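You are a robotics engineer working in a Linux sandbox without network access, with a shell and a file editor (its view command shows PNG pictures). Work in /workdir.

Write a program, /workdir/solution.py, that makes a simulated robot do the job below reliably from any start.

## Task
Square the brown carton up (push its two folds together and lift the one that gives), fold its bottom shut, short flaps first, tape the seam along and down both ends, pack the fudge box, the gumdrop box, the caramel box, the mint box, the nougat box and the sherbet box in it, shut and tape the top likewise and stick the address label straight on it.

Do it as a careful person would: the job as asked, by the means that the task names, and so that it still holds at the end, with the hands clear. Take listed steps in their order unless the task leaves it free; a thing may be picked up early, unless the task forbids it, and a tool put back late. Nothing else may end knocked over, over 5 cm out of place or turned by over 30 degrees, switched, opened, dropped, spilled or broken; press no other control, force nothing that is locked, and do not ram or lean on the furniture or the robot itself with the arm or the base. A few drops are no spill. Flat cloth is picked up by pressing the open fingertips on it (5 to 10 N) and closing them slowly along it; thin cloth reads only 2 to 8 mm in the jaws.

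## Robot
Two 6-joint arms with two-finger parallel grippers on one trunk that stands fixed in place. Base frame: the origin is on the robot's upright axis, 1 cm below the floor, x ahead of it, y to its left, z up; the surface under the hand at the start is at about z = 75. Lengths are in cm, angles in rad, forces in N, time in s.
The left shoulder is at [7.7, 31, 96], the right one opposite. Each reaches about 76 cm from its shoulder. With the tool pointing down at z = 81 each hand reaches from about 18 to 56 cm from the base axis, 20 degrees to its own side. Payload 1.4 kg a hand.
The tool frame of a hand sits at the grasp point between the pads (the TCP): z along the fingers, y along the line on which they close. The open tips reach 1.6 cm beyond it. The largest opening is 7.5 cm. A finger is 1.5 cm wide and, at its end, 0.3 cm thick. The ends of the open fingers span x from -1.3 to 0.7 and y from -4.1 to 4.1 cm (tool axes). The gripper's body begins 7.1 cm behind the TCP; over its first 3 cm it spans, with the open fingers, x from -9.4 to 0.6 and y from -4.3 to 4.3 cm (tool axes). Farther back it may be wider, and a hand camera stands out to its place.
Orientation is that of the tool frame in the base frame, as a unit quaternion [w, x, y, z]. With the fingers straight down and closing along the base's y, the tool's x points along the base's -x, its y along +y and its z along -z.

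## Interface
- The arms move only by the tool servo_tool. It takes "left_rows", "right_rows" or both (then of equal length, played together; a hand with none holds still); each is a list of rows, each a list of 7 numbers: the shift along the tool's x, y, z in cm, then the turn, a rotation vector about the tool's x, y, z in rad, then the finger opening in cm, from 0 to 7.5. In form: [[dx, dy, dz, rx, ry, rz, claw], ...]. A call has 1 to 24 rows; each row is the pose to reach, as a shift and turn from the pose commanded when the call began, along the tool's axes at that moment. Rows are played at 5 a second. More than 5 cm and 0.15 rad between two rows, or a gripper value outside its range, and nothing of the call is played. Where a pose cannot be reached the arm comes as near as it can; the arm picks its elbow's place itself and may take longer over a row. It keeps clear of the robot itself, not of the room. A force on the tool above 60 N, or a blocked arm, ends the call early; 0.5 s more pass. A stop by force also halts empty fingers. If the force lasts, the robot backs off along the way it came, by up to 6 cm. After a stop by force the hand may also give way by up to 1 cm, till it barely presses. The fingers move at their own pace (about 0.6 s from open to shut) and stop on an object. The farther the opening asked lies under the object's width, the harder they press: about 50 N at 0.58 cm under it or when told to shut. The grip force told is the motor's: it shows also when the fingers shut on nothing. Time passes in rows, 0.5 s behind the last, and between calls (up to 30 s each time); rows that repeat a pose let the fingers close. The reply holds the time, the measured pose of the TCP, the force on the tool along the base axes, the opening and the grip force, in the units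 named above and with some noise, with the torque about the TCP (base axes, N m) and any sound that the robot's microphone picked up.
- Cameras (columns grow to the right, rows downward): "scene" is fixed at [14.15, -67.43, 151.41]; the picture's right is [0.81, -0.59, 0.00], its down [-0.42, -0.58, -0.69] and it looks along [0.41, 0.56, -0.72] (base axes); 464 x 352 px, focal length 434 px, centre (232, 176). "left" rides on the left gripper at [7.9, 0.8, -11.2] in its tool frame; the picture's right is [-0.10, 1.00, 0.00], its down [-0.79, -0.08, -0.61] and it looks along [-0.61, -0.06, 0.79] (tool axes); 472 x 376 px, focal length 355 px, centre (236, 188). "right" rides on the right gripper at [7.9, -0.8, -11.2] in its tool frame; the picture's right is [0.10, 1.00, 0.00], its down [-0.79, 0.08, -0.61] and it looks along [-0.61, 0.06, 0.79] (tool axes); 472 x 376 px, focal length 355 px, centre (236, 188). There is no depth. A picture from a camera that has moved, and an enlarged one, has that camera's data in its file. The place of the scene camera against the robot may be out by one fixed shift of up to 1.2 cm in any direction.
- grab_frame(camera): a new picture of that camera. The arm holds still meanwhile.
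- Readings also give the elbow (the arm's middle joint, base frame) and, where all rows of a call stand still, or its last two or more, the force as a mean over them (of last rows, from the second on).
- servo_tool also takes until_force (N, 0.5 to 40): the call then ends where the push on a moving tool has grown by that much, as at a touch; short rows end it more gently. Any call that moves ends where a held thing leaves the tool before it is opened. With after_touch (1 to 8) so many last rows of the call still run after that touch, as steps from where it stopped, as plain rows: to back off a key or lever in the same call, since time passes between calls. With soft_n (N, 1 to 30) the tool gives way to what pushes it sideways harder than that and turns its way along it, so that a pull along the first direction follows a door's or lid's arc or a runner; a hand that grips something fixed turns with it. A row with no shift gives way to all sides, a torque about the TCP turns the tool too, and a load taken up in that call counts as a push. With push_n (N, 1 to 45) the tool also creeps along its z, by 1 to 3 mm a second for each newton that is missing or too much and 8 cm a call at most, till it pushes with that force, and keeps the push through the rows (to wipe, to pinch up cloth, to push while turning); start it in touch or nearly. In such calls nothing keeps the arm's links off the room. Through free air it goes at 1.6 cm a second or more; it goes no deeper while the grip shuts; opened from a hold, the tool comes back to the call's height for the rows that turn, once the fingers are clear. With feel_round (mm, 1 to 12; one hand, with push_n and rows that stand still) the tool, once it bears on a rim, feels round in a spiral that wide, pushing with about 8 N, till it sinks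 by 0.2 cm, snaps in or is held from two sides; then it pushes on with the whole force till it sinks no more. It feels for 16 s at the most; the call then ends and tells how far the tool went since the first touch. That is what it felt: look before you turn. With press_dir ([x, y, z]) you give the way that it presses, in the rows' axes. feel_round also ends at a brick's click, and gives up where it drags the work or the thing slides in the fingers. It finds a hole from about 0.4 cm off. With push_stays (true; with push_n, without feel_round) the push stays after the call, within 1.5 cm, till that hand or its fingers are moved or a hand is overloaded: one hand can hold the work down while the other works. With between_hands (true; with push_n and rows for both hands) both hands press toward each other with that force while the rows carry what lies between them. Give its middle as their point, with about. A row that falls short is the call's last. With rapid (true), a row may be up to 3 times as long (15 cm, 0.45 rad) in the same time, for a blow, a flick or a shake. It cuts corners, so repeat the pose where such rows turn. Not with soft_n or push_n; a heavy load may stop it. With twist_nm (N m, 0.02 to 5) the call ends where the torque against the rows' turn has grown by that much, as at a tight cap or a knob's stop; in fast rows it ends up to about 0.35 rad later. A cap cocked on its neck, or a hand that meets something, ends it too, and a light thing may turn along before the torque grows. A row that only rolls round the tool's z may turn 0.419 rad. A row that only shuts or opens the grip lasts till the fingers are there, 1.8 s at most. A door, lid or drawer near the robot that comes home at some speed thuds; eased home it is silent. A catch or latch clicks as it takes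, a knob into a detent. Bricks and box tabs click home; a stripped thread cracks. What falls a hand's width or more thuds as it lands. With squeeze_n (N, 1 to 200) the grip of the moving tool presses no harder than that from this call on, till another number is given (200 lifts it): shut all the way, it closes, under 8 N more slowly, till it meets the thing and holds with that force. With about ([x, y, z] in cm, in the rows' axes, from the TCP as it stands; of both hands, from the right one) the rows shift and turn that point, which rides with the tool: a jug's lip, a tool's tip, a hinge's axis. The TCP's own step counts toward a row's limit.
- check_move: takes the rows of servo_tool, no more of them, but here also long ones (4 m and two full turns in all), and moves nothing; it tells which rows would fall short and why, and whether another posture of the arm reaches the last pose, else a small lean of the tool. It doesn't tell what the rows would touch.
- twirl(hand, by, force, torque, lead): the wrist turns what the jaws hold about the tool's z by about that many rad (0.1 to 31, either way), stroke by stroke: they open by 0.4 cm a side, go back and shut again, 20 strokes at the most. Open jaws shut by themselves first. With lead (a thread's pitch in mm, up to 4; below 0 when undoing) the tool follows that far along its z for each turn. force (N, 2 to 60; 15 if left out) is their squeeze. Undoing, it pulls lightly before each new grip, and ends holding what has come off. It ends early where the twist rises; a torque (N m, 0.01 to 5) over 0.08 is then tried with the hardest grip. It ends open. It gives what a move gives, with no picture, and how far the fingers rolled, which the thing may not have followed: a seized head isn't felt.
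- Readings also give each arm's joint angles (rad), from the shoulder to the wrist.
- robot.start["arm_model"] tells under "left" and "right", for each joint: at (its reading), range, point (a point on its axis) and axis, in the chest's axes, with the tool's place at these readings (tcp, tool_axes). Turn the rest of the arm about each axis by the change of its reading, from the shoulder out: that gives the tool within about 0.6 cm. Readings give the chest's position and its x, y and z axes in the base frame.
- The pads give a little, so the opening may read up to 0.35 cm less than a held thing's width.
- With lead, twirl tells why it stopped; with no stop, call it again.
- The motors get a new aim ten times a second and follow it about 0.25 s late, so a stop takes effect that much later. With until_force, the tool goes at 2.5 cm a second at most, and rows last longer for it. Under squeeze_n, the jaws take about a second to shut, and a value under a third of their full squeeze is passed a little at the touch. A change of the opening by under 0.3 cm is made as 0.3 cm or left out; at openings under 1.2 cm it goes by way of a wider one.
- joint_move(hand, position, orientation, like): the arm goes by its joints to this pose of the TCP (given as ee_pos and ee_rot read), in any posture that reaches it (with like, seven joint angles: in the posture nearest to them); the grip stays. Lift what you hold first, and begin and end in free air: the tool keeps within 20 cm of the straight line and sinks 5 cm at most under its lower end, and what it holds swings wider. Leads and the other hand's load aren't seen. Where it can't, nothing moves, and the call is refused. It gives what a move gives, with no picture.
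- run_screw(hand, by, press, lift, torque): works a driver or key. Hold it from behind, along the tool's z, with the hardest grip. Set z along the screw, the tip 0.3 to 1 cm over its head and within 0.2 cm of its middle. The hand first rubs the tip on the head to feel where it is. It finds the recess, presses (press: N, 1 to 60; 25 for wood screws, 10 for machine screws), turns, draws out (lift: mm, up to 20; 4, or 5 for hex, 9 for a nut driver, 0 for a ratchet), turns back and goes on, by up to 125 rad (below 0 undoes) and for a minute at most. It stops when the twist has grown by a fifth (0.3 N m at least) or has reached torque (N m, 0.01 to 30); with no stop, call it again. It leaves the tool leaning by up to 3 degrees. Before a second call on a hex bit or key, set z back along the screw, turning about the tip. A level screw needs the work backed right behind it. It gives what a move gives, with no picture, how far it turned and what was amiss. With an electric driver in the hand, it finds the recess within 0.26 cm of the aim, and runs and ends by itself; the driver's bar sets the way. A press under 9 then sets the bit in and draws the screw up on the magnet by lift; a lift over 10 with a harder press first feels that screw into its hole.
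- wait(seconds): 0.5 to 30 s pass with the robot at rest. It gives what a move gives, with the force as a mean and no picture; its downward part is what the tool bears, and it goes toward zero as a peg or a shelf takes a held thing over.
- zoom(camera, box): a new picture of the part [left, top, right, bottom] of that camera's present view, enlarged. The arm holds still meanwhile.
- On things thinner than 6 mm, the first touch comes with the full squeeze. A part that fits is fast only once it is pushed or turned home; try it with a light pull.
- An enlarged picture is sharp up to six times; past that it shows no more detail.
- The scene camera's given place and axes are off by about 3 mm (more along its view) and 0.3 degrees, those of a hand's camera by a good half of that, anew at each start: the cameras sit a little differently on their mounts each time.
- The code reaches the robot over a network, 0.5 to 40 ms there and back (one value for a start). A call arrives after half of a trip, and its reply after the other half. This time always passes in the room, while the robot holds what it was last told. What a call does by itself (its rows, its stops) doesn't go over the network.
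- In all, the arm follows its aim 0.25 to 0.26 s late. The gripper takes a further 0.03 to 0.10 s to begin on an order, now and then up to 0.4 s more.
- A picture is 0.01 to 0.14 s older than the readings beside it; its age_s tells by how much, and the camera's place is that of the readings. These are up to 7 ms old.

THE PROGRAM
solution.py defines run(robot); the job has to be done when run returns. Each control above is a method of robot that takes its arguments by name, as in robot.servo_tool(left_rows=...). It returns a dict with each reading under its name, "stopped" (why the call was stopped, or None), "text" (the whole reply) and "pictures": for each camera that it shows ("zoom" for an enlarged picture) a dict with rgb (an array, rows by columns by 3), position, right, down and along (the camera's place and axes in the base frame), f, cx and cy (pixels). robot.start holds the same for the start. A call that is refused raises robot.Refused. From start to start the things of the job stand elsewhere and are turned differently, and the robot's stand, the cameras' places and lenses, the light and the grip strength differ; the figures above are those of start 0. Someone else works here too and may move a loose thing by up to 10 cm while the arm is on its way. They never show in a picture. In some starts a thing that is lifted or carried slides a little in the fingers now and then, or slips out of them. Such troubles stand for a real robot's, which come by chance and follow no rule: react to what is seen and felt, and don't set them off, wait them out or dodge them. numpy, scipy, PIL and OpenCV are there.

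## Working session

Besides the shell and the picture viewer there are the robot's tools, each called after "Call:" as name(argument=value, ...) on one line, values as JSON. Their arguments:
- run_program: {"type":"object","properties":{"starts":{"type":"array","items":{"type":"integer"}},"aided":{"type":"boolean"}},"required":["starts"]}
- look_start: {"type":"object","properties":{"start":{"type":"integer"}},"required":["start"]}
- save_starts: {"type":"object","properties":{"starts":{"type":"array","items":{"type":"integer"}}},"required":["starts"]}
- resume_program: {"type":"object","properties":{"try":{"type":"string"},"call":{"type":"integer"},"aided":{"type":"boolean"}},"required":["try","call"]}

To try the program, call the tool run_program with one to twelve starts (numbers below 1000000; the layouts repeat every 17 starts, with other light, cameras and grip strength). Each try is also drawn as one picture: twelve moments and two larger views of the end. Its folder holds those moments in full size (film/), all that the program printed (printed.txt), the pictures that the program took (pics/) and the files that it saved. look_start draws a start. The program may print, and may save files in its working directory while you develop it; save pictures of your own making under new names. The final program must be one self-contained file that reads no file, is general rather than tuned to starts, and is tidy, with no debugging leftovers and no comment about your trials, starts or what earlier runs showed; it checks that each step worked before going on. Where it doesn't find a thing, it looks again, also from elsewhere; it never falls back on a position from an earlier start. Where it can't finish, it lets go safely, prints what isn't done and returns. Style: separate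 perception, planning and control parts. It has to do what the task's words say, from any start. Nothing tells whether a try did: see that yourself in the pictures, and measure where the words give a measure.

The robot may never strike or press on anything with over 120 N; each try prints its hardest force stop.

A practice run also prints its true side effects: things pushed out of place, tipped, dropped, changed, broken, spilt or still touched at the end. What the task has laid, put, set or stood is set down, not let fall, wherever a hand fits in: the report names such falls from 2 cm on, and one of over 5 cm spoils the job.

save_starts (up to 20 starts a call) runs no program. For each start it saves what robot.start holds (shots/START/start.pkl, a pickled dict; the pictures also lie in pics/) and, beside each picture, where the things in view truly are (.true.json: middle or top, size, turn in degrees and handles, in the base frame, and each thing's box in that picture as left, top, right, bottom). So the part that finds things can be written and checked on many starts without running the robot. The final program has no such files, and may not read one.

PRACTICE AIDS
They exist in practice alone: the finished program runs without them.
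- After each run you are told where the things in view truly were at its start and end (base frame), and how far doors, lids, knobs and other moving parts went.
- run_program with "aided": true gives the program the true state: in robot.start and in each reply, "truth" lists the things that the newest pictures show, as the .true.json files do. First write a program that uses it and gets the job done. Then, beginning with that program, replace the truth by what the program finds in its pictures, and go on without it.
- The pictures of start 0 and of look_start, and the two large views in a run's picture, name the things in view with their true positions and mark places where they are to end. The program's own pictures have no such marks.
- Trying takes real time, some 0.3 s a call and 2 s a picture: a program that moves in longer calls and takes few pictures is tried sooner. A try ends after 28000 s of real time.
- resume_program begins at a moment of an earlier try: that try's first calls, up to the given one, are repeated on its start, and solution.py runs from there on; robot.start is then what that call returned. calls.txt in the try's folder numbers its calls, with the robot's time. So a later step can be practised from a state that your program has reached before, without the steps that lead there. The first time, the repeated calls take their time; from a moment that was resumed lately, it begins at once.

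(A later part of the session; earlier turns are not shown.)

```bash
cd /workdir && cat src/h_control.py src/c_things.py
```

```text
# =============================================================================================
# Control: driving the two arms
# =============================================================================================

class Hands:
    """Moves the tools to true poses; the arm models turn these into what the motors should read."""

    def __init__(self, robot):
        self.robot = robot
        self.reading = dict(robot.start)
        self.ideal = {hand: Arm(hand) for hand in HANDS}
        self.arm = dict(self.ideal)
        self.order = {hand: self.read_pose(hand) for hand in HANDS}
        self.gap = dict.fromkeys(HANDS, OPEN)
        self.load = dict.fromkeys(HANDS)
        self.pinching = dict.fromkeys(HANDS, False)
        self.holding_down = dict.fromkeys(HANDS, False)
        self.adrift = set()

    def call(self, control, **arguments):
        try:
            reply = getattr(self.robot, control)(**arguments)
        except self.robot.Refused as refusal:
            raise Trouble(f'{control} was refused: {refusal}') from refusal
        self.reading.update(reply)
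        return reply

    def read_pose(self, hand):
        w, x, y, z = self.reading[f'{hand}_ee_rot']
        return pose(self.reading[f'{hand}_ee_pos'], Rotation.from_quat([x, y, z, w]).as_matrix())

    def joints(self, hand):
        return self.ideal[hand].solve(self.read_pose(hand))[0]

    def ordered_joints(self, hand):
        return self.ideal[hand].solve(self.order[hand])[0]

    def tool(self, hand):
        return self.arm[hand].tool(self.joints(hand))

    def fingertip(self, hand):
        return apply(self.tool(hand), FINGERTIP)

    def opening(self, hand):
        return self.reading[f'{hand}_finger_gap']

    def holds(self, hand):
        """Whether something thick is still between the shut fingers."""
        self.wait(1)
        return self.opening(hand) > 1

    def busy(self, hand):
        return self.pinching[hand] or self.holding_down[hand]

    def balls(self, hand):
        return self.arm[hand].balls(self.joints(hand), self.opening(hand), self.load[hand])

    def pressing(self, hand, tool, force):
        return self.arm[hand].exerting(tool, (force, FINGERTIP))

    def wait(self, seconds):
        self.call('wait', seconds=seconds)

    def move(self, step=3., turn=0.13, **goals):
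        """Straight through the poses given for each hand, by at most `step` and `turn` a row."""
        corners = {hand: [self.order[hand]] for hand in goals}
        for hand, tools in goals.items():
            joints, margins = self.arm[hand].solve(np.reshape(tools, (-1, 4, 4)))
            if margins.min() < -0.08:
                raise Trouble(f'a pose is out of the {hand} arm\'s reach')
            corners[hand] += list(self.ideal[hand].tool(np.clip(joints, *JOINT_RANGE)))
        paths = {hand: [] for hand in goals}
        for legs in zip(*(zip(poses, poses[1:]) for poses in corners.values())):
            count = 1 + int(max(max(norm(place_of(second) - place_of(first)) / step,
                                    norm(turn_between(first, second)) / turn) for first, second in legs))
            for hand, leg in zip(goals, legs):
                paths[hand] += [blend(*leg, (index + 1) / count) for index in range(count)]
        self.play(paths)

    def insist(self, **goals):
        """A move of open fingers. The robot stops it if card that was between both pads comes free; it then goes on."""
        try:
            self.move(**goals)
        except Trouble as trouble:
            if 'left the tool' not in str(trouble):
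                raise
            self.move(**goals)

    def play(self, paths, **options):
        count = len(next(iter(paths.values())))
        for batch in np.array_split(np.arange(count), -(-count // 24)):
            rows = {f'{hand}_rows': [self.row(hand, path[index]) for index in batch] for hand, path in paths.items()}
            reply = self.call('servo_tool', **rows, **options)
            self.adrift.update(hand for hand in HANDS if reply['stopped'] or f'{hand} hand out of reach' in reply['text'])
            for hand, path in paths.items():
                self.order[hand] = self.read_pose(hand) if reply['stopped'] else path[batch[-1]]
            if reply['stopped']:
                raise Trouble(f'a move was cut short ({reply["stopped"]})')

    def aim_anew(self, hand, order):
        """After a stop or a shortfall, the pose from which the robot counts its rows is not known. This sets it."""
        x, y, z, w = Rotation.from_matrix(order[:3, :3]).as_quat().tolist()
        self.order[hand] = self.read_pose(hand)
        with contextlib.suppress(Trouble):
            if not self.call('joint_move', hand=hand, position=place_of(order).tolist(), orientation=[w, x, y, z])['stopped']:
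                self.order[hand] = order
                self.adrift.remove(hand)

    def row(self, hand, target):
        offset = apply(inverse(self.order[hand]), place_of(target))
        return [*offset.tolist(), *turn_between(self.order[hand], target).tolist(), float(self.gap[hand])]

    def grip(self, **gaps):
        gaps = {hand: gap for hand, gap in gaps.items() if gap != self.gap[hand]}
        if gaps:
            self.gap.update(gaps)
            self.play({hand: [self.order[hand]] for hand in gaps}, squeeze_n=200)

    def grip_gently(self, hand, squeeze):
        """Under 8 N the fingers shut slowly, so they meet the thing with that force first."""
        self.gap[hand] = 0
        for force in (7, squeeze):
            self.play({hand: [self.order[hand]] * 3}, squeeze_n=force)

    def pinch(self, hand):
        self.pinching[hand] = True
        self.grip(**{hand: 0})

    def unpinch(self, hand, clear):
        self.grip(**{hand: PINCH_GAP})
        self.pinching[hand] = False
        self.move(**{hand: clear}, step=2)

    def draw_back(self, hand, distance, way=None):
        """Along the fingers or the given way, as far as the arm can."""
        tool = self.tool(hand)
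        tools = pose(np.outer(np.linspace(0, distance, 9), -tool[:3, 2] if way is None else unit(way))) @ tool
        self.move(**{hand: tools[max(0, np.cumprod(self.arm[hand].solve(tools)[1] > -0.02).sum() - 1)]}, step=2)

    def travel(self, hand, goal, room, step=4.5):
        """To a tool pose or a posture, round whatever is in the room."""
        arm = self.arm[hand]
        if goal.ndim == 2:
            goal, margin = arm.solve(goal)
            if margin < -0.03:
                raise Trouble(f'a goal is out of the {hand} arm\'s reach')
        if hand in self.adrift:
            self.aim_anew(hand, self.read_pose(hand))
        start, goal = np.clip([self.ordered_joints(hand), goal], *JOINT_RANGE)
        if np.abs(goal - start).max() < 0.003:
            return
        room = replace(room, balls=self.balls(OTHER[hand]))
        poses = self.ideal[hand].tool(plan_route(arm, start, goal, room, self.opening(hand), self.load[hand]))
        path = [poses[0]]
        for before, after in zip(poses, poses[1:]):
            if norm(place_of(after) - place_of(path[-1])) > step or norm(turn_between(path[-1], after)) > 0.032 * step:
                path.append(before)
        self.play({hand: path[1:] + [poses[-1]]})
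        if hand in self.adrift:
            if norm(place_of(poses[-1] - self.read_pose(hand))) > 4:
                raise Trouble(f'the {hand} arm fell short of its goal')
            self.aim_anew(hand, poses[-1])


# =============================================================================================
# Models of the things
# =============================================================================================

CARD = 0.3          # thickness of the carton's card
FLAPS = 'NRFL'      # near, right, far and left, as the robot sees them; N and F are the long ones


def sprung_back(angle):
    """Where a flap comes to rest after it has been held at the angle for some seconds."""
    return 0.64 * (angle - 9 * np.sign(angle))


def rectangle(length, width):
    return CORNERS[FACES[-1]] * [length / 2, width / 2, 0]


@dataclass(frozen=True)
class Thing:
    """Something on the table. While it is being looked for, its fields may be arrays of guesses."""
    x: float
    y: float
    table: float
    yaw: float
    scale: float = 1.

    frame = property(lambda self: shift(self.x, self.y, self.table) @ rot_z(self.yaw))
    place = property(lambda self: vec(self.x, self.y, self.table))

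    def point(self, along, across, up):
        return self.place + (self.frame[..., :3, :3] @ vec(along, across, up)[..., None])[..., 0]

    def way(self, along, across, up):
        return self.point(along, across, up) - self.place

    def moved_to(self, frame):
        return replace(self, x=frame[0, 3], y=frame[1, 3], yaw=bearing(frame[:3, 0]))

    def is_near(self, other, distance, angle):
        return norm(self.place - other.place) < distance and abs(self.yaw - other.yaw) < angle

    def patch(self, along, across, step=3.):
        """Points just over the table that cover a rectangle, given by its limits in this thing's frame."""
        spans = [np.linspace(*limits, int(np.ptp(limits) / step) + 2) for limits in (along, across)]
        return apply(self.frame, vec(*grid(*spans), 1.5))


@dataclass(frozen=True)
class Carton(Thing):
    """The carton. Its frame is on the table under its middle, x along its length to the right.

    The flap angles are those of the end that is worked on, from 0 (open) to 90 (shut). That end is
    on top, or faces the robot while the carton is lying.
    """
    corner: float = 2.          # angle between the walls: 0 flat, 90 square
    N: float = 0.
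    R: float = 0.
    F: float = 0.
    L: float = 0.
    lying: bool = True
    other_end_shut: bool = False
    contents: tuple = ()        # boxes, in the carton's frame

    length = property(lambda self: 24.0 * self.scale)       # inside measures
    width = property(lambda self: 17.0 * self.scale)
    wall = property(lambda self: 10.1 * self.scale)
    flap = property(lambda self: self.width / 2)
    rim = property(lambda self: self.wall + (CARD / 2 if self.other_end_shut else self.flap))
    top = property(lambda self: self.rim + CARD / 2)        # of the shut long flaps
    end = property(lambda self: self.length / 2 + CARD)     # x of the right wall's outside

    def span(self, name):
        return self.length if name in 'NF' else self.width

    def holds(self, box):
        return (np.abs(apply(inverse(self.frame), box.place))[:2] < (self.length / 2, self.width / 2)).all()

    def opened_to(self, corner):
        """The lying carton after its walls have swung up, the lowest one staying in place."""
        moved = self.frame @ shift(self.width / 2 * (cos(corner) - cos(self.corner)))
        return replace(self.moved_to(moved), corner=corner)

    def hinge(self, name):
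        """Frame in the middle of a flap's crease: x along it, y inward, z along the open flap."""
        tube = self.frame
        if self.lying:
            whole = self.rim + self.flap
            tube = tube @ shift(0, whole / 2, CARD + self.width / 2 * sin(self.corner)) @ rot_x(90)
        if name in 'FL':
            tube = tube @ rot_z(180)
        if name in 'NF':
            middle = shift(-self.width / 2 * cos(self.corner), -self.width / 2 * sin(self.corner), self.rim)
        else:
            middle = shift(self.length / 2, 0, self.rim - CARD) @ rot_z(self.corner)
        return tube @ middle @ shift(y=-CARD / 2)

    def flap_frame(self, name, angle=None):
        return self.hinge(name) @ rot_x(-np.asarray(getattr(self, name) if angle is None else angle))

    def panels(self):
        """Frame, half width and half height of the four walls and then of the four flaps."""
        heights = [self.rim if name in 'NF' else self.rim - 1.5 * CARD for name in FLAPS]
        walls = [(self.hinge(name) @ shift(z=-height / 2), self.span(name) / 2, height / 2)
                 for name, height in zip(FLAPS, heights)]
        return walls + [(self.flap_frame(name) @ shift(z=self.flap / 2), self.span(name) / 2 - CARD, self.flap / 2)
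                        for name in FLAPS]

    def faces(self):
        outsides = [apply(frame, vec(wide, CARD / 2, high)[..., None, :] * CORNERS[FACES[2]])
                    for frame, wide, high in self.panels()]
        if self.other_end_shut and not self.lying:
            outsides.append(apply(self.frame, rectangle(self.length, self.width)))
        return np.stack(np.broadcast_arrays(*outsides), -3)

    def blocks(self, without=''):
        card = [Block(frame, vec(wide, CARD / 2, high))
                for name, (frame, wide, high) in zip('....' + FLAPS, self.panels()) if name not in without]
        return card + [Block(self.frame @ box.middle, box.size / 2) for box in self.contents]


@dataclass(frozen=True)
class Box(Thing):
    """A box of sweets, with x along its longer side on the table."""
    shape: tuple = (7.5, 5., 3.)

    size = property(lambda self: np.multiply.outer(self.scale, self.shape))
    middle = property(lambda self: self.frame @ shift(z=self.size[..., 2] / 2))

    def blocks(self):
        return [Block(self.middle, self.size / 2)]

    def faces(self):
        return self.blocks()[0].faces()


RED = -7
# In the order of packing: the usual size, the hue of the box and that of the band on it.
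BOXES = {'fudge': ((8.0, 5.2, 3.4), 55, -55), 'gumdrop': ((7.8, 5.0, 2.8), RED, -88),
         'caramel': ((7.5, 5.0, 3.25), -51, -127), 'mint': ((7.05, 4.55, 2.2), -128, RED),
         'nougat': ((8.0, 4.45, 2.8), 128, RED), 'sherbet': ((7.25, 4.8, 3.0), -85, -85)}
PLAINEST_FIRST = ('fudge', 'nougat', 'sherbet', 'caramel', 'mint', 'gumdrop')   # whose hue is on no other box


@dataclass(frozen=True)
class Gun(Thing):
    """The tape gun on its side. Its own frame is at the handle's end, in the middle of the tape's width."""
    HALF_WIDTH = 2.9
    ROLLER, ROLLER_RADIUS = np.array([29.45, -3.3, 0]), 1.25
    ROLL = np.array([19.2, 2.5, 0])
    WEIGHT, WEIGHT_AT = 4.3, np.array([18.5, 1, 0])
    BALLS = np.array([[1, 0, 0, 1.7], [4, 0, 0, 1.7], [7, 0, 0, 1.7], [21.6, 2.5, 0, 3.4], [16.8, 2.5, 0, 3.4],
                      [19.2, 4.9, 0, 3.4], [19.2, 0, 0, 3.4], [25, -1.5, 0, 3], [28.6, -2, 0, 2.7]])

    own_frame = property(lambda self: self.frame @ shift(z=self.HALF_WIDTH))

    def blocks(self):
        return [Block(self.own_frame @ shift(6.2, 0, -0.7), vec(6.2, 1.1, 1.9)),
                Block(self.own_frame @ shift(19.2, 2.3), vec(5.3, 5.5, 2.9)),
                Block(self.own_frame @ shift(27.5, -1.5), vec(3.2, 3.1, 2.9))]

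    def faces(self):
        """The red parts: the handle and the hub of the roll."""
        hub = self.own_frame[..., None, :, :] @ pose(self.ROLL + 2.5 * UP) @ rot_z(np.arange(0, 180, 30))
        return np.concatenate([self.blocks()[0].faces(), apply(hub, rectangle(7.4, 2))], -3)


@dataclass(frozen=True)
class Label(Thing):
    """The label, with x along it away from the end that overhangs its feeder. That end may be bent up."""
    height: float = 7.5
    bent: float = 0.
    LENGTH, WIDTH = 11.4, 7.6

    face = property(lambda self: self.frame @ shift(z=self.height))

    def blocks(self):
        """The feeder, and the label on it."""
        return [Block(self.frame @ shift(2.6, 0, self.height / 2), vec(5.9, 6, self.height / 2)),
                Block(self.face, vec(self.LENGTH / 2, self.WIDTH / 2, 0.5))]

    def faces(self):
        halves = self.face @ shift(self.LENGTH / 4), self.face @ rot_y(self.bent) @ shift(-self.LENGTH / 4)
        return apply(np.stack(np.broadcast_arrays(*halves), -3), rectangle(self.LENGTH / 2, self.WIDTH))


@dataclass(frozen=True)
class Board(Thing):
    """The leaning board with the instructions. Its frame is on its front edge, x away from the robot."""

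    def blocks(self):
        return [Block(self.frame @ rot_y(28) @ shift(10, 0, 15), vec(10, 26, 15)),
                Block(self.frame @ shift(30, 0, 40), vec(10, 90, 40))]


@dataclass
class Workplace:
    """Where everything was last seen. The table's edges have their x pointing off it."""
    carton: Carton = None
    gun: Gun = None
    label: Label = None
    board: Board = None
    boxes: dict = field(default_factory=dict)
    edges: list = field(default_factory=list)

    table = property(lambda self: self.carton.table)

    def things(self, *without):
        things = [self.carton, self.gun, self.label, self.board, *self.boxes.values()]
        return [thing for thing in things if thing and not any(thing is other for other in without)]

    def inside_edges(self, points):
        return np.min([(edge.place - points) @ edge.way(1, 0, 0) for edge in self.edges], 0)


def distance_to(things, points):
    return np.min([np.full(points.shape[:-1], 99.)]
                  + [block.distance(points) for thing in things for block in thing.blocks()], 0)
```

```bash
cd /workdir && cat src/b_arm.py src/f_planning.py; cat src/z_dev.py
```

```text
# =============================================================================================
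# Model of the arms
# =============================================================================================

HANDS = ('left', 'right')
OTHER = {'left': 'right', 'right': 'left'}
SIDE = {'left': -1, 'right': 1}
JOINT_RANGE = np.array([[-2.58, -1.535, 0.035, -1.535, -1.535, -2.059],
                        [2.58, 2.059, 3.054, 1.535, 1.535, 2.059]])
STIFFNESS = np.array([8000, 8000, 8000, 1000, 1000, 1000.])     # N cm per rad
UPPER_ARM, FOREARM, WRIST_LINK, ELBOW_SET = 26.4, 25.22, 7.4, 0.24
WRIST_TO_TOOL = np.array([4.4, 0, 16.62])
FINGERTIP = np.array([-0.3, 0, 1.6])
OPEN = 7.5
ASIDE = {hand: np.array([-1.1 * SIDE[hand], -0.4, 1.8, 1.1, 0, 0]) for hand in HANDS}
REST = {hand: np.array([-2.05 * SIDE[hand], -0.5, 1.95, 1.1, 0, 0]) for hand in HANDS}
PEDESTAL = Block(shift(2, 0, 85), np.array([15.3, 50, 4]))
TRUNK = Block(shift(-5.5, 0, 135), np.array([4, 4, 45]))

# Balls (x, y, z, radius) in the tool frame that cover the hand and one shut finger.
HAND_BALLS = np.array([[-4.4, 0, -14.5, 3.3], [-4.4, 0, -11.5, 3.3], [-7, 2.6, -8.8, 2.6],
                       [-7, -2.6, -8.8, 2.6], [-1.8, 2.6, -8.8, 2.6], [-1.8, -2.6, -8.8, 2.6],
                       *([out, 0, -12.2, 1.4] for out in (0.5, 2, 3.5, 5, 6.5)), [8.3, 0, -11.7, 2.2]])
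FINGER_BALLS = np.array([[-4.5, 1, -5.3, 2], [-1.7, 1, -4, 2], [-1, 0.8, -2, 1.5],
                         [-0.5, 0.5, -0.3, 1], [-0.3, 0.3, 1, 0.7]])
LINK_RADIUS = 3.8


def joint_margin(joints):
    return np.minimum(joints - JOINT_RANGE[0], JOINT_RANGE[1] - joints).min(-1)


def fingertip_at(point, attitude):
    """Tool pose that has the fingertip at the point."""
    return pose(point, attitude[..., :3, :3]) @ pose(-FINGERTIP)


def hand_camera(hand):
    """The camera's pose in the tool frame."""
    along, right = unit([-0.61, 0.06 * SIDE[hand], 0.79]), unit([0.1 * SIDE[hand], 1, 0])
    right = unit(right - along * (along @ right))
    return pose([7.9, -0.8 * SIDE[hand], -11.2], np.c_[right, np.cross(along, right), along])


class Arm:
    """Kinematics of one arm, given the errors of its mount and of its joint readings."""

    def __init__(self, hand, mount_error=np.zeros(6), joint_error=np.zeros(6)):
        self.base = shift(6, -30 * SIDE[hand], 96) @ twist(mount_error)
        self.joint_error = np.radians(joint_error)

    def chain(self, joints):
        """Tool pose, and the points shoulder, elbow, wrist, hand root and wrist motor."""
        q = np.moveaxis(joints + self.joint_error, -1, 0)
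        swing = self.base[:3, :3] @ spin(2, q[0])
        shoulder = place_of(self.base) + 2 * swing[..., 0]
        elbow = shoulder + UPPER_ARM * (swing @ spin(1, q[1]))[..., 2]
        wrist = elbow + FOREARM * (swing @ spin(1, q[1] + q[2] - ELBOW_SET))[..., 2]
        link = swing @ spin(1, q[1] + q[2] + q[3])
        root = wrist + WRIST_LINK * link[..., 2]
        axes = link @ spin(0, q[4]) @ spin(2, q[5])
        return pose(root + axes @ WRIST_TO_TOOL, axes), (shoulder, elbow, wrist, root, root - 6.5 * link[..., 0])

    def tool(self, joints):
        return self.chain(joints)[0]

    def solve(self, tool):
        """Joint readings for a tool pose, and the margin to their limits (below 0: out of reach)."""
        local = inverse(self.base) @ tool
        root = apply(local, -WRIST_TO_TOOL)
        swing = np.arctan2(root[..., 1], root[..., 0])
        axes = spin(2, -swing) @ local[..., :3, :3]
        pitch = np.arctan2(axes[..., 0, 2], axes[..., 2, 2]) % (2 * np.pi)
        out = norm(root[..., :2]) - 2 - WRIST_LINK * np.sin(pitch)
        up = root[..., 2] - WRIST_LINK * np.cos(pitch)
        span = np.hypot(out, up)
        bend = np.arccos(np.clip((span ** 2 - UPPER_ARM ** 2 - FOREARM ** 2) / (2 * UPPER_ARM * FOREARM), -1, 1))
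        lean = np.arctan2(out, up) - np.arctan2(FOREARM * np.sin(bend), UPPER_ARM + FOREARM * np.cos(bend))
        joints = np.stack([swing, lean, bend + ELBOW_SET, pitch - lean - bend - ELBOW_SET,
                           -np.arcsin(np.clip(axes[..., 1, 2], -1, 1)),
                           np.arctan2(axes[..., 1, 0], axes[..., 1, 1])], -1) - self.joint_error
        return joints, np.minimum(joint_margin(joints), (UPPER_ARM + FOREARM - span) / 10)

    def balls(self, joints, gap, load=None):
        """Middles and radii of balls that cover the load, arm and hand; the fingertips come last."""
        tool, (shoulder, elbow, wrist, root, motor) = self.chain(joints)
        parts = np.linspace(0.2, 1, 5)
        links = np.stack([shoulder + part * (elbow - shoulder) for part in parts[1:]]
                         + [elbow + part * (wrist - elbow) for part in parts] + [root, motor], -2)
        finger = FINGER_BALLS + [0, gap / 2, 0, 0]
        fingers = np.stack([finger, finger * [1, -1, 1, 1]], 1).reshape(-1, 4)
        local = np.vstack(([] if load is None else [load]) + [HAND_BALLS, fingers])
        return (np.concatenate([links, apply(tool, local[:, :3])], -2),
                np.r_[np.full(links.shape[-2] - 2, LINK_RADIUS), 3.4, 3.4, local[:, 3]])

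    def swept(self, tools, gap=0., load=None):
        """The balls of all these tool poses together."""
        middles, radii = self.balls(self.solve(np.reshape(tools, (-1, 4, 4)))[0], gap, load)
        return middles.reshape(-1, 3), np.tile(radii, len(middles))

    def straining(self, tool, *forces):
        """The joint angles to aim at so that the soft arm, stopped at `tool`, exerts each (force, tool point)."""
        joints = self.solve(tool)[0]
        changes = (self.tool(joints[..., None, :] + 1e-5 * np.eye(6)) - self.tool(joints)[..., None, :, :]) / 1e-5
        return joints + sum(apply(changes, point) @ force for force, point in forces) / STIFFNESS

    def exerting(self, tool, *forces):
        return self.tool(self.straining(tool, *forces))


# =============================================================================================
# Planning: postures and routes that keep clear of things
# =============================================================================================

ATTITUDES = pose(axes=Rotation.random(24000, random_state=1).as_matrix())
ATTITUDES = ATTITUDES[ATTITUDES[:, 2, 2] < 0.1]         # the fingers never need to point up


@dataclass(frozen=True)
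class Room:
    """What an arm has to keep clear of. Only the fingers may touch what is `grasped`."""
    table: float
    blocks: tuple = ()
    grasped: tuple = ()
    balls: tuple = ()

    def plus(self, blocks=(), grasped=(), spare=0.):
        grown = tuple(Block(block.frame, block.half + spare) for block in blocks)
        return replace(self, blocks=self.blocks + grown, grasped=self.grasped + tuple(grasped))

    def clearances(self, middles, radii):
        """For each ball."""
        distance = np.minimum.reduce([middles[..., 2] - self.table, PEDESTAL.distance(middles) - 1.8, TRUNK.distance(middles)])
        for block in self.blocks:
            distance = np.minimum(distance, block.distance(middles))
        unfingered = np.s_[..., :-2 * len(FINGER_BALLS)]
        for block in self.grasped:
            distance[unfingered] = np.minimum(distance, block.distance(middles))[unfingered]
        return np.minimum(distance - radii, (self.apart(middles, radii) - 2.5) / 2 if self.balls else np.inf)

    def apart(self, middles, radii):
        """For each ball, how far it is from the other arm."""
        return (cdist(middles.reshape(-1, 3), self.balls[0]) - self.balls[1]).min(-1).reshape(middles.shape[:-1]) - radii


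def rate_paths(arm, paths, rooms, gap, touching=2, load=None):
    """Comfort of each path of tool poses: its joint margin, or less where it passes close to a thing.

    `rooms` is one room, or one for each pose. The last `touching` balls of the fingers may touch.
    """
    joints, margins = arm.solve(paths)
    comfort = np.minimum(margins.min(-1), 0.35)
    comfort[np.abs(np.diff(joints, axis=-2, prepend=joints[:, :1])).max((-1, -2)) > 2] = -1
    for index in range(paths.shape[1]):
        room = rooms[index] if isinstance(rooms, list) else rooms
        alive = comfort > 0
        if not alive.any():
            break
        clearances = room.clearances(*arm.balls(joints[alive, index], gap, load))[:, :-touching or None]
        comfort[alive] = np.minimum(comfort[alive], 0.15 + 0.2 * clearances.min(-1))
    return np.where(comfort > 0, comfort, -np.inf)


def best_of(comfort, what):
    if not np.isfinite(comfort).any():
        raise NoWay(f'there is no way to {what}')
    return int(np.argmax(comfort))


def plan_route(arm, start, goal, room, gap, load):
    """Joint postures from start to goal that keep 3 cm clear, less only near ends that are closer."""
    ends = np.array([start, goal])
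    end_places = place_of(arm.tool(ends))
    end_clearances = room.clearances(*arm.balls(ends, gap, load))

    def slack(corners):
        parts = (1 - np.cos(np.linspace(0, np.pi, 22)))[:, None] / 2
        joints = corners[:, :-1, None] + parts * np.diff(corners, axis=1)[:, :, None]
        tool, (shoulder, _, _, root, _) = arm.chain(joints)
        away = norm(place_of(tool)[..., None, :] - end_places)
        wanted = np.minimum(3, (end_clearances - 0.3 + 0.2 * away[..., None]).min(-2))
        wanted = np.minimum(wanted, 1 + 0.2 * away.min(-1, keepdims=True))
        ahead = ((root - shoulder) * unit(shoulder - place_of(arm.base))).sum(-1) - 6
        return np.minimum((room.clearances(*arm.balls(joints, gap, load)) - wanted).min(-1), ahead).min((1, 2))

    dice = np.random.default_rng(0)
    best = np.linspace(start, goal, 4)
    best_slack = slack(best[None])[0]
    for attempt, spread in enumerate(np.linspace(0.15, 1, 24)):
        if best_slack >= 0:
            break
        if attempt % 3 == 2:
            middles = best[1:3] + dice.normal(0, 0.1, (40, 2, 6))
        else:
            parts = dice.uniform([[0], [0.6]], [[0.4], [1]], (40, 2, 1))
            lift = dice.uniform(0, 1.5 * spread, (40, 1, 1)) * [0, -0.6, -0.4, 0.3, 0, 0]
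            middles = start + parts * (goal - start) + lift + dice.normal(0, 0.4 * spread, (40, 2, 6))
        middles = np.clip(middles, JOINT_RANGE[0] + [0.5, 0.6, 0.5, 0.1, 0.1, 0.1], JOINT_RANGE[1] - [0.5, *[0.1] * 5])
        corners = np.concatenate([np.tile(start, (40, 1, 1)), middles, np.tile(goal, (40, 1, 1))], 1)
        slacks = slack(corners)
        index = np.argmax(100 * np.minimum(slacks, 0) - norm(np.diff(corners, axis=1)).sum(1))
        if slacks[index] > best_slack:
            best, best_slack = corners[index], slacks[index]
    if best_slack < -1:
        raise Trouble('no clear route for the arm')
    return np.vstack([np.linspace(first, second, int(np.abs(second - first).max() / 0.01) + 2)
                      for first, second in zip(best, best[1:])])


def viewpoints(hand, arm, target, distances, room, steepness=45):
    """Postures from which the hand's camera looks past the fingertips at the target."""
    camera = hand_camera(hand)
    sight = ATTITUDES[:, :3, :3] @ camera[:3, :3] @ unit([0, -0.2, 1])
    steep = sight[:, 2] < -sin(steepness)
    ranges = np.random.default_rng(0).uniform(*distances, (steep.sum(), 1))
    tools = pose(target - sight[steep] * ranges, ATTITUDES[steep, :3, :3]) @ pose(-place_of(camera))
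    joints, margins = arm.solve(tools)
    joints = joints[(margins > 0.12) & (np.abs(joints[:, 0]) < 1.3) & (joints[:, 1] > -0.3)]
    return joints[room.clearances(*arm.balls(joints, OPEN)).min(-1) > 3.5]


def spread_out(choices, start):
    """One posture from each set, all as unlike as can be, in an order that is short to travel."""
    chosen = [start]
    for joints in choices:
        if len(joints):
            chosen.append(joints[norm((joints[:, None] - chosen) * [1, 1, 1, 1, 1, 0.5]).min(1).argmax()])
    tour, left = chosen[:1], chosen[1:]
    while left:
        tour.append(left.pop(int(np.argmin(norm(left - tour[-1])))))
    return tour[1:]


def room_of(place, *without):
    return Room(place.table, tuple(block for thing in place.things(*without) for block in thing.blocks()))


def plan_stroke(arm, points, rooms, pointing, gap=0., steadiness=3.):
    """Poses that lead the fingertip through the points, each clear of its room, with little turning."""
    attitudes = ATTITUDES[ATTITUDES[:, :3, 2] @ unit(pointing) > 0.1]
    stages = []
    for point, room in zip(points, rooms):
        joints, margins = arm.solve(fingertip_at(point, attitudes))
        index = np.flatnonzero(margins > 0.04)
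        clearance = room.clearances(*arm.balls(joints[index], gap))[:, :-2].min(-1, initial=0.8)
        index, clearance = index[clearance > -0.8], clearance[clearance > -0.8]
        if not len(index):
            raise Trouble('the fingertip cannot get to where it has to push')
        worth = 4 * np.minimum(margins[index], 0.3) + 2 * clearance + 0.7 * attitudes[index, :3, 2] @ unit(pointing)
        best = np.argsort(-worth)[:900]
        stages.append((joints[index[best]], worth[best]))
    total, steps = stages[0][1], []
    for (before, _), (after, worth) in zip(stages, stages[1:]):
        options = total[:, None] - steadiness * cdist(before, after, 'sqeuclidean')
        total = options.max(0) + worth
        steps.append(options.argmax(0))
    picks = [total.argmax()]
    for step in steps[::-1]:
        picks.append(step[picks[-1]])
    return arm.tool(np.array([joints[pick] for (joints, _), pick in zip(stages, picks[::-1])]))


def plan_touch(arm, frames, rooms, force, slippery=False):
    """Poses in which a shut fingertip, unturned, can exert the force at the origin of each of the upright frames.

    A slippery touch avoids the tip's edge on the camera's side, where the pads lie bare.
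    """
    edge, back, facing = (unit(force) @ ATTITUDES[:, :3, :3]).T
    bare = slippery * np.maximum(edge, 0)
    usable = (facing > 0.4) & (bare < 0.05 + 0.4 * np.abs(back))
    paths = np.array(frames) @ fingertip_at(np.zeros(3), ATTITUDES[usable])[:, None]
    comfort = rate_paths(arm, paths, rooms, 0, 4)
    alive = np.isfinite(comfort)
    strain = joint_margin(arm.straining(paths[alive], (frames[0][:3, :3] @ force, FINGERTIP))).min(1) + 0.05
    comfort[alive] = np.where(strain > 0, np.minimum(comfort[alive], strain), -np.inf)
    return paths[best_of(comfort + (0.4 * facing - 0.6 * bare)[usable], 'put a fingertip there')]


# ---- development harness (not in the final build) ----
import pickle, time, traceback
np.set_printoptions(precision=2, suppress=True, linewidth=160)
class Spy:
    def __init__(s, robot):
        s.r=robot; s.start=robot.start; s.Refused=robot.Refused; s.n=0; s.truth={}; s.fresh={}; s.log=[]; s.take(robot.start); s.said=set(); s.pics=0
    def take(s, r):
        s.last=r
        if 'truth' in r: s.fresh.update({t['name']:t for t in r['truth']}); s.truth.update(s.fresh)
    def __getattr__(s, name):
        def f(**k):
            s.n+=1; r=getattr(s.r,name)(**k)
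            if name in('servo_tool','wait') and 'travel' not in [f.name for f in traceback.extract_stack()]: s.fresh={}
            s.take(r)
            if name in('grab_frame','zoom'): s.pics+=1
            for l in r['text'].split('\n'):
                if not l.startswith(('left_','right_','clock','chest','left joints allow','right joints allow')) and 'times; it has' not in l and l.strip() and l!='taken' and 'rip' not in l.split(): print(f'   [{s.n}]',l[:140])
            return r
        return f
import json, os, sys
CFG=json.load(open('/workdir/dev.json'))
WALLS={'front':(0,8.65),'back':(0,-8.65),'left':(-12.2,0),'right':(12.2,0)}
def true_carton(F):
    """middle, yaw, tilt, angles from the true state"""
    g=lambda n:F.get('brown carton '+n); A={n.split()[2][0]+n.split()[3][0]:t['now'] for n,t in F.items() if 'now' in t and n.startswith('brown')}
    th=A.get('rw',A.get('lw',180-A.get('bw',np.nan))); A['rw']=th; th=90 if np.isnan(th) else th; P,Q=[],[]
    for w,(x,y) in WALLS.items():
        c=np.array([x-y*cos(th),y*sin(th),0]); t=F.get('brown carton') if w=='front' else g(w+' wall'); d=np.array([np.sign(y),0,0]) if y else np.sign(x)*np.array([cos(th),-sin(th),0])
        if t: P.append(c); Q.append(t['centre'])
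        for e,s in (('bottom',-1),('top',1)):
            t=g(f'{w} {e} flap')
            if t: p=c+[0,0,s*(4.7 if x else 5.07)]; P+=[p,p+8*s*d]; Q+=[t['pivot'],np.array(t['pivot'])+8*np.array(t['axis'])]
    if len(P)<3: return None
    P,Q=np.array(P,float),np.array(Q,float); R=Rotation.align_vectors(Q-Q.mean(0),P-P.mean(0))[0].as_matrix()
    true_carton.R=R
    return Q.mean(0)-R@P.mean(0),wrap(bearing(R[:,0])+90,180)-90,np.degrees(np.arccos(min(1,abs(R[2,2])))),A
def tc(tag=''):
    t=true_carton(SPY.fresh)
    if t is None: return tag+' (no truth)'
    m,yaw,tilt,A=t; m=apply(JOB.dev['G'],m); end='t' if JOB.place.carton.other_end_shut else 'b'
    return f"{tag} T({m[0]:.1f},{m[1]:.1f},{yaw+bearing(JOB.dev['G'][:3,0]):.0f}) t{tilt:.0f} c{A.get('rw',A.get('lw',0)):.0f} "+' '.join(f'{k}{v:.0f}' for k,v in sorted(A.items()) if k[1]!='w' and abs(v)>1.5 and (k[1]==end or abs(v-90)>4))
def dbg(tag='',size=50,at=None):
    v=JOB.eyes.close_up(JOB.place.carton.point(0,0,12) if at is None else at,size); cv2.imwrite(f'dbg{SPY.n:04d}.png',np.clip(np.exp(v.level)-4,0,255).astype(np.uint8)[...,::-1] if 'zoom' not in SPY.last['pictures'] else SPY.last['pictures']['zoom']['rgb'][...,::-1])
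    if tag!='': print('  ',SPY.n,tc(str(tag)))
def lag(tag='',hs=HANDS):
    h=JOB.hands; R=JOB.place.carton.frame[:3,:3]; F=lambda v,n=1:' '.join(f'{x:.{n}f}' for x in v)
    print('  ',SPY.n,tag,*[f"| {k[0]} tip {F(apply(inverse(JOB.place.carton.frame),h.fingertip(k)))} lag {F((apply(h.order[k],FINGERTIP)-apply(h.read_pose(k),FINGERTIP))@R)} F {F(np.array(h.reading[k+'_contact_force'])@R,0)} g{h.opening(k):.1f}" for k in hs])
def _wrap(cls,name,after):
    f=getattr(cls,name)
    def g(s,*a,**k):
        r=f(s,*a,**k); after(s,r,*a); return r
    setattr(cls,name,g)
def _seen(s,c,*a):
    if CFG.get('v',1) and 'G' in JOB.dev: print(f"  {SPY.n} see({c.x:.1f},{c.y:.1f},{c.yaw:.0f}) c{c.corner:.0f} "+' '.join(f'{n}{getattr(c,n):.0f}' for n in FLAPS if abs(getattr(c,n))>1.5),tc('|'))
_wrap(Eyes,'look_at_carton',_seen)
SHOTS=[]
_wrap(Eyes,'shoot',lambda s,r,*a:SHOTS.append(r))
def _logged(name):
    f=getattr(Eyes,name)
    def g(s,*a,**k):
        import copy
        del SHOTS[:]; before=copy.deepcopy(s.place); r=None
        try: r=f(s,*a,**k); return r
        finally:
            if SPY: save(f'look{SPY.n:04d}.pkl',dict(name=name,before=before,a=a,k=k,shots=SHOTS,r=r,truth=SPY.fresh,cal=s.calibration,G=JOB.dev.get('G')))
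    setattr(Eyes,name,g)
for _n in ('look_at_carton','look_at_box','look_at_gun','look_at_label','look_at_laid_label','look_at_tape'): _logged(_n)
def _surveyed(s,r):
    t=SPY.truth.get('brown carton'); c=s.place.carton; JOB.dev['gun0']=SPY.truth.get('red tape gun')
    if t: m=apply(pose(t['centre'])@rot_z(t['yaw']),[8.5,0,0]); m[2]=t['foot_top_z'][0]; JOB.dev['G']=c.frame@inverse(pose(m)@rot_z(t['yaw']))
_wrap(Eyes,'survey',_surveyed)
class _P(pickle.Pickler):
    def persistent_id(s,o):
        if isinstance(o,Spy): return 'SPY'
        if isinstance(o,type) and globals().get(o.__name__) is o: return o.__name__
class _U(pickle.Unpickler):
    def persistent_load(s,p): return globals()[p]
def save(name,o): _P(open(name,'wb')).dump(o)
def restore(name): return _U(open(name,'rb')).load()
SPY=None
import builtins
def print(*a,**k):
    if SPY is None or CFG.get('loud') or str(a[0]).startswith(('FAILED','Trying','END','no mark')): builtins.print(*([f'{SPY.n}'] if SPY and str(a[0]).startswith('Trying') else []),*a,**k)
    if SPY is not None: builtins.print(*a,**k,file=open('log.txt','a'))
def summary():
    T=SPY.truth; J=JOB; dbg('',40); t=true_carton(SPY.fresh) or true_carton(T); l=T['address label']; g=T.get('red tape gun'); g0=J.dev.get('gun0')
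    print('END',tc(),'label',np.round(apply(inverse(pose(t[0])@rot_z(t[1])),l['centre']),1),'%.1f'%wrap(l['yaw']+90-t[1],180),l['foot_top_z'],'gun',g0 and (np.subtract(g['centre'],g0['centre']).round(1),g['yaw']-g0['yaw']))
def gun_in_hand(tag):
    J=JOB; h=J.hands; dbg('',50,h.tool('right')[:3,3]-8*UP); t=SPY.fresh.get('red tape gun')
    if t and 'handles' in t:
        F=inverse(h.tool('right')@inverse(J.grasp))@J.dev['G']; print('  ',SPY.n,tag,'gun centre',(apply(F,t['centre'])-[15.35,1.69,0]).round(1),'handle',apply(F,t['handles'][0]).round(1),'roller',J.roller().round(1),tc())
def _around(cls,name,before=None,after=None):
    f=getattr(cls,name)
    def g(s,*a,**k):
        on=SPY is not None and 'G' in JOB.dev
        if on and before: before(s,*a)
        r=f(s,*a,**k)
        if on and after: after(s,r,*a)
        return r
    setattr(cls,name,g)
_around(Taper,'tape_first_half',lambda s:gun_in_hand('start'),lambda s,r:gun_in_hand('half'))
_around(Taper,'tape_second_half',None,lambda s,r:gun_in_hand('end'))
_around(Taper,'roll',None,lambda s,r,*st:print('     ',SPY.n,np.round(st[-1],1),s.roller().round(1)))
_mv=Hands.move
def _move(s,*a,**k):
    who=sys._getframe(1); tag=f'{who.f_code.co_name}:{who.f_lineno-who.f_code.co_firstlineno}'
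    try: return _mv(s,*a,**k)
    finally:
        if SPY is not None and 'G' in JOB.dev and who.f_code.co_name!='roll':
            lag('. '+tag,[h for h in HANDS if h in k or s.busy(h)])
            if {f.name for f in traceback.extract_stack()}&set(CFG.get('trace',[])): dbg('   =')
Hands.move=_move
_around(Hands,'grip_gently',None,lambda s,r,h,*a:print('  ',SPY.n,'gripped',s.opening(h),s.reading[h+'_finger_force']))
_around(Hands,'aim_anew',lambda s,h,o:print('  ',SPY.n,'sync',h,place_of(s.order[h]-s.read_pose(h)).round(1)))
def _lab(s,l,*a):
    t=SPY.fresh.get('address label'); print('  ',SPY.n,'label (%.1f,%.1f,%.1f) b%.0f'%(l.x,l.y,l.yaw,l.bent),t and (apply(JOB.dev['G'],t['centre']).round(1),t['yaw']+90,t['foot_top_z']))
_around(Eyes,'look_at_laid_label',None,_lab); _around(Eyes,'look_at_label',None,_lab)
def _box(s,b,n):
    t=SPY.fresh.get(n+' box'); print('  ',SPY.n,n,'(%.1f,%.1f,%.0f)'%(b.x,b.y,b.yaw),b.size.round(1),t and ((place_of(b.middle)-apply(JOB.dev['G'],t['centre'])).round(1),round(wrap(b.yaw-t['yaw']-90,180)),t['size']))
_around(Eyes,'look_at_box',None,_box)
def _packed(s,r,n):
    c=true_carton(SPY.fresh)
    if c: print('  ',SPY.n,'in:',*[f"{k[0]}{np.round(apply(inverse(pose(c[0])@rot_z(c[1])),t['centre']),1)}{wrap(t['yaw']+90-c[1],180):.0f}/{t['tilt']}" for k in BOXES for t in [SPY.fresh.get(k+' box')] if t and k not in s.place.boxes])
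_around(Packer,'pack',None,_packed)
def run(robot):
    global SPY,JOB
    SPY=Spy(robot); first=0; key=lambda r:[r['clock'],r['left_ee_pos'],r['right_ee_pos']]
    if robot.start['clock']>0:
        import glob
        for f in sorted(glob.glob('/workdir/runs/*/mark*.json'))[::-1]:
            k=json.load(open(f))
            if abs(k[0]-robot.start['clock'])<4 and np.allclose(k[1:],key(robot.start)[1:],atol=.5): break
        else: print('no mark',key(robot.start)); return
        JOB,first,SPY.n,T=restore(f[:-4]+'pkl'); SPY.truth={**T,**SPY.truth}; N=Job(SPY)
        for a,b in ((JOB,N),(JOB.hands,N.hands),(JOB.eyes,N.eyes),(JOB.place,N.place)): a.__dict__.update({**b.__dict__,**a.__dict__})
    else: JOB=Job(SPY); JOB.dev={}
    for i,(what,step) in enumerate(JOB.steps()):
        if i<first: continue
        t0=time.process_time()
        try: step()
        except Exception as e:
            print('FAILED',what,SPY.n,repr(e),' < '.join(f'{f.name}:{f.lineno}' for f in traceback.extract_tb(e.__traceback__)[::-1][:5])); save('fail.pkl',JOB)
            if 'G' in JOB.dev: dbg('end')
            return
        print(f'#{i} {what[:14]} @{SPY.n} {time.process_time()-t0:.0f}s'); save(f'mark{i}.pkl',(JOB,i+1,SPY.n,SPY.truth)); json.dump(key(JOB.hands.reading),open(f'mark{i}.json','w'))
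        if i>=CFG.get('until',99): return
    if 'G' in JOB.dev: summary()


def tips():
    t=true_carton(SPY.fresh); h=JOB.hands
    return ' '.join(str(np.round(h.fingertip(k)[2]-JOB.place.table,1)) for k in HANDS)+' z%.1f'%(apply(JOB.dev['G'],t[0])[2]-JOB.place.table)+' inK '+' '.join(str(np.round(true_carton.R.T@(apply(inverse(JOB.dev['G']),h.fingertip(k))-t[0]),1)) for k in HANDS)
```

```bash
cd /workdir && ./lg 077:2 265 316; echo; ./lg 077:8 325 352; echo; grep -n "press_flap" runs/077_start6/log.txt | head; grep -n "press_flap" runs/077_start7/log.txt | head;  grep -n "press_flap" runs/077_start15/log.txt | head
```

```text
266 . shut_short_flaps:2 | l tip -11.5 -0.0 25.0 lag -0.6 0.0 0.1 F 3 -0 2 g0.0 | r tip 11.7 -0.2 24.2 lag 0.3 0.2 0.8 F 0 0 -1 g0.0
271 see(39.5,-6.4,-42) c88 R92 F-6 L94 | T(39.5,-6.5,-42) t0 c88 bb-7 lb94 rb91
#5 fold the short @271 5s
274 . take_flap:6 | l tip -5.2 9.5 25.5 lag -0.0 -0.1 -0.6 F -0 1 1 g4.5
276 . crease:4 | l tip -5.0 3.3 23.2 lag -1.2 0.7 -3.0 F 1 -1 3 g0.3
278 . crease:6 | l tip -5.0 4.5 24.2 lag -0.2 0.5 -0.5 F -1 -2 1 g0.3
280 . unpinch:3 | l tip -5.4 2.7 26.4 lag 0.2 -0.0 0.7 F -1 1 -2 g4.5
285 see(40.8,-5.6,-41) c89 R92 F25 L94 | T(40.9,-5.6,-41) t0 c88 bb24 lb94 rb91
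288 . press_flap:7 | l tip -1.6 2.6 18.9 lag -4.2 -1.6 -6.6 F 1 2 18 g4.6
290 . press_flap:9 | l tip 0.0 -1.1 26.8 lag 0.2 -0.1 -0.1 F -4 1 -2 g4.5
295 see(38.3,-9.0,-40) c88 R92 F27 L94 | T(38.3,-9.2,-40) t0 c88 bb24 lb93 rb90
299 . press_flap:7 | l tip -1.5 2.5 18.9 lag -4.0 -1.1 -6.7 F 0 0 19 g4.6
301 . press_flap:9 | l tip 0.3 -1.0 26.8 lag 0.0 -0.2 -0.2 F -4 0 -2 g4.5
306 see(35.7,-12.7,-40) c88 N-4 R92 F25 L94 | T(35.7,-12.7,-41) t0 c88 bb24 ft2 lb93 rb90
309 . press_flap:7 | l tip -1.3 2.9 18.8 lag -4.1 -1.1 -6.7 F -0 1 17 g4.6
311 . press_flap:9 | l tip 0.1 -0.9 26.9 lag 0.2 -0.2 -0.2 F -3 2 -3 g4.5
314 see(33.2,-15.8,-41) c88 N-5 R92 F27 L94 | T(33.1,-16.0,-41) t0 c88 bb24 ft2 lb93 rb90
FAILED fold the long bottom flaps 314 Trouble('it did not work in several tries') until:1987 < shape:1992 < fold_long_flap:2520 < fold_long_bottom_flaps:2524 < run:2839
315 end T(33.1,-16.0,-41) t0 c88 bb24 ft2 lb93 rb90

328 see(38.8,-7.8,-76) c89 R92 F-5 L89 | T(38.5,-7.5,-76) t0 c88 bb-6 lb88 rb93
#5 fold the short @328 12s
331 . take_flap:6 | l tip -5.4 9.7 25.6 lag 0.1 -0.4 -0.9 F 1 1 1 g4.5
334 . crease:4 | l tip -5.1 3.8 23.3 lag -1.2 0.2 -3.3 F -0 1 6 g0.3
336 . crease:6 | l tip -5.2 5.0 24.3 lag -0.3 0.1 -0.7 F -0 -2 -0 g0.3
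338 . unpinch:3 | l tip -5.5 2.8 26.0 lag 0.1 -0.2 0.9 F -1 2 -2 g4.5
343 see(41.8,-6.8,-38) c88 R92 F26 L89 | T(41.9,-6.9,-38) t0 c88 bb25 lb87 rb91
346 . press_flap:7 | l tip -0.7 1.1 19.2 lag -4.9 0.1 -7.3 F 1 -1 18 g4.6
[348] stopped in row 11 (left hand): the held thing left the tool; the commanded pose is now the measured one
348 . press_flap:9 | l tip 0.1 1.0 20.9 lag 0.0 0.0 0.0 F 0 -1 1 g4.4
Trying again: a move was cut short (stopped in row 11 (left hand): the held thing left the tool; the commanded pose is now the measured one)
349 . let_go:6 | l tip 0.1 1.0 20.9 lag 0.0 0.0 0.0 F 0 0 1 g4.4
351 . draw_back:4 | l tip -2.5 1.2 25.2 lag -0.1 -0.2 1.0 F -0 1 -2 g7.4
352 . let_go:6 | r tip -6.8 -16.7 32.2 lag -0.0 -0.0 0.0 F -1 1 1 g0.0

132:   372 . press_flap:7 | l tip -0.7 1.1 19.1 lag -5.3 -0.0 -7.0 F -0 0 16 g4.5
133:   374 . press_flap:9 | l tip 0.1 -1.0 27.0 lag 0.1 -0.2 -0.3 F -3 1 -2 g4.5
140:   395 . press_flap:7 | l tip -2.2 -2.3 23.1 lag -4.8 0.7 -9.4 F -4 -1 20 g4.8
141:   397 . press_flap:9 | l tip -2.9 0.6 26.7 lag 0.1 0.2 1.2 F -2 2 -2 g4.5
143:   405 . press_flap:7 | l tip -5.9 -1.5 20.3 lag -3.0 -0.9 -5.9 F -4 -0 14 g4.5
144:   407 . press_flap:9 | l tip -5.3 0.7 27.2 lag 0.1 0.1 0.7 F 0 -0 -1 g4.5
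91:   286 . press_flap:7 | l tip -1.7 1.8 18.9 lag -4.0 -0.9 -7.2 F -3 -0 19 g4.5
92:   288 . press_flap:9 | l tip 0.1 -1.1 26.7 lag 0.1 -0.2 -0.3 F -3 1 -1 g4.5
94:   297 . press_flap:7 | l tip -1.8 1.6 18.8 lag -3.8 -0.2 -7.4 F -2 -0 18 g4.5
95:   299 . press_flap:9 | l tip 0.2 -1.2 26.6 lag -0.0 -0.1 -0.2 F -4 2 -2 g4.5
97:   308 . press_flap:7 | l tip -0.5 1.7 19.5 lag -5.5 0.2 -8.9 F -2 1 17 g4.6
98:   310 . press_flap:9 | l tip 0.1 -1.1 26.6 lag 0.1 -0.2 -0.2 F -6 2 -4 g4.5
105:   331 . press_flap:7 | l tip 0.3 -2.2 23.0 lag -5.1 0.8 -10.4 F -3 -1 20 g4.7
106:   333 . press_flap:9 | l tip -0.4 0.9 26.5 lag -0.1 0.0 1.1 F -3 1 -2 g4.5
108:   341 . press_flap:7 | l tip 0.6 -1.9 23.0 lag -5.7 -0.1 -10.4 F -4 -1 19 g4.7
109:   343 . press_flap:9 | l tip -0.5 0.9 27.1 lag -0.0 0.1 0.6 F -3 -1 -2 g4.5
84:   268 . press_flap:7 | l tip -0.1 0.8 18.7 lag -5.5 -0.0 -7.1 F -1 1 12 g4.5
85:   270 . press_flap:9 | l tip 0.0 -1.1 26.9 lag 0.2 -0.2 -0.3 F -4 1 -3 g4.5
92:   292 . press_flap:7 | l tip -5.2 -1.4 20.0 lag -3.3 -0.6 -5.6 F -0 1 14 g4.4
93:   294 . press_flap:9 | l tip -5.4 0.6 27.0 lag 0.1 0.2 0.9 F 1 -2 -2 g4.5
```

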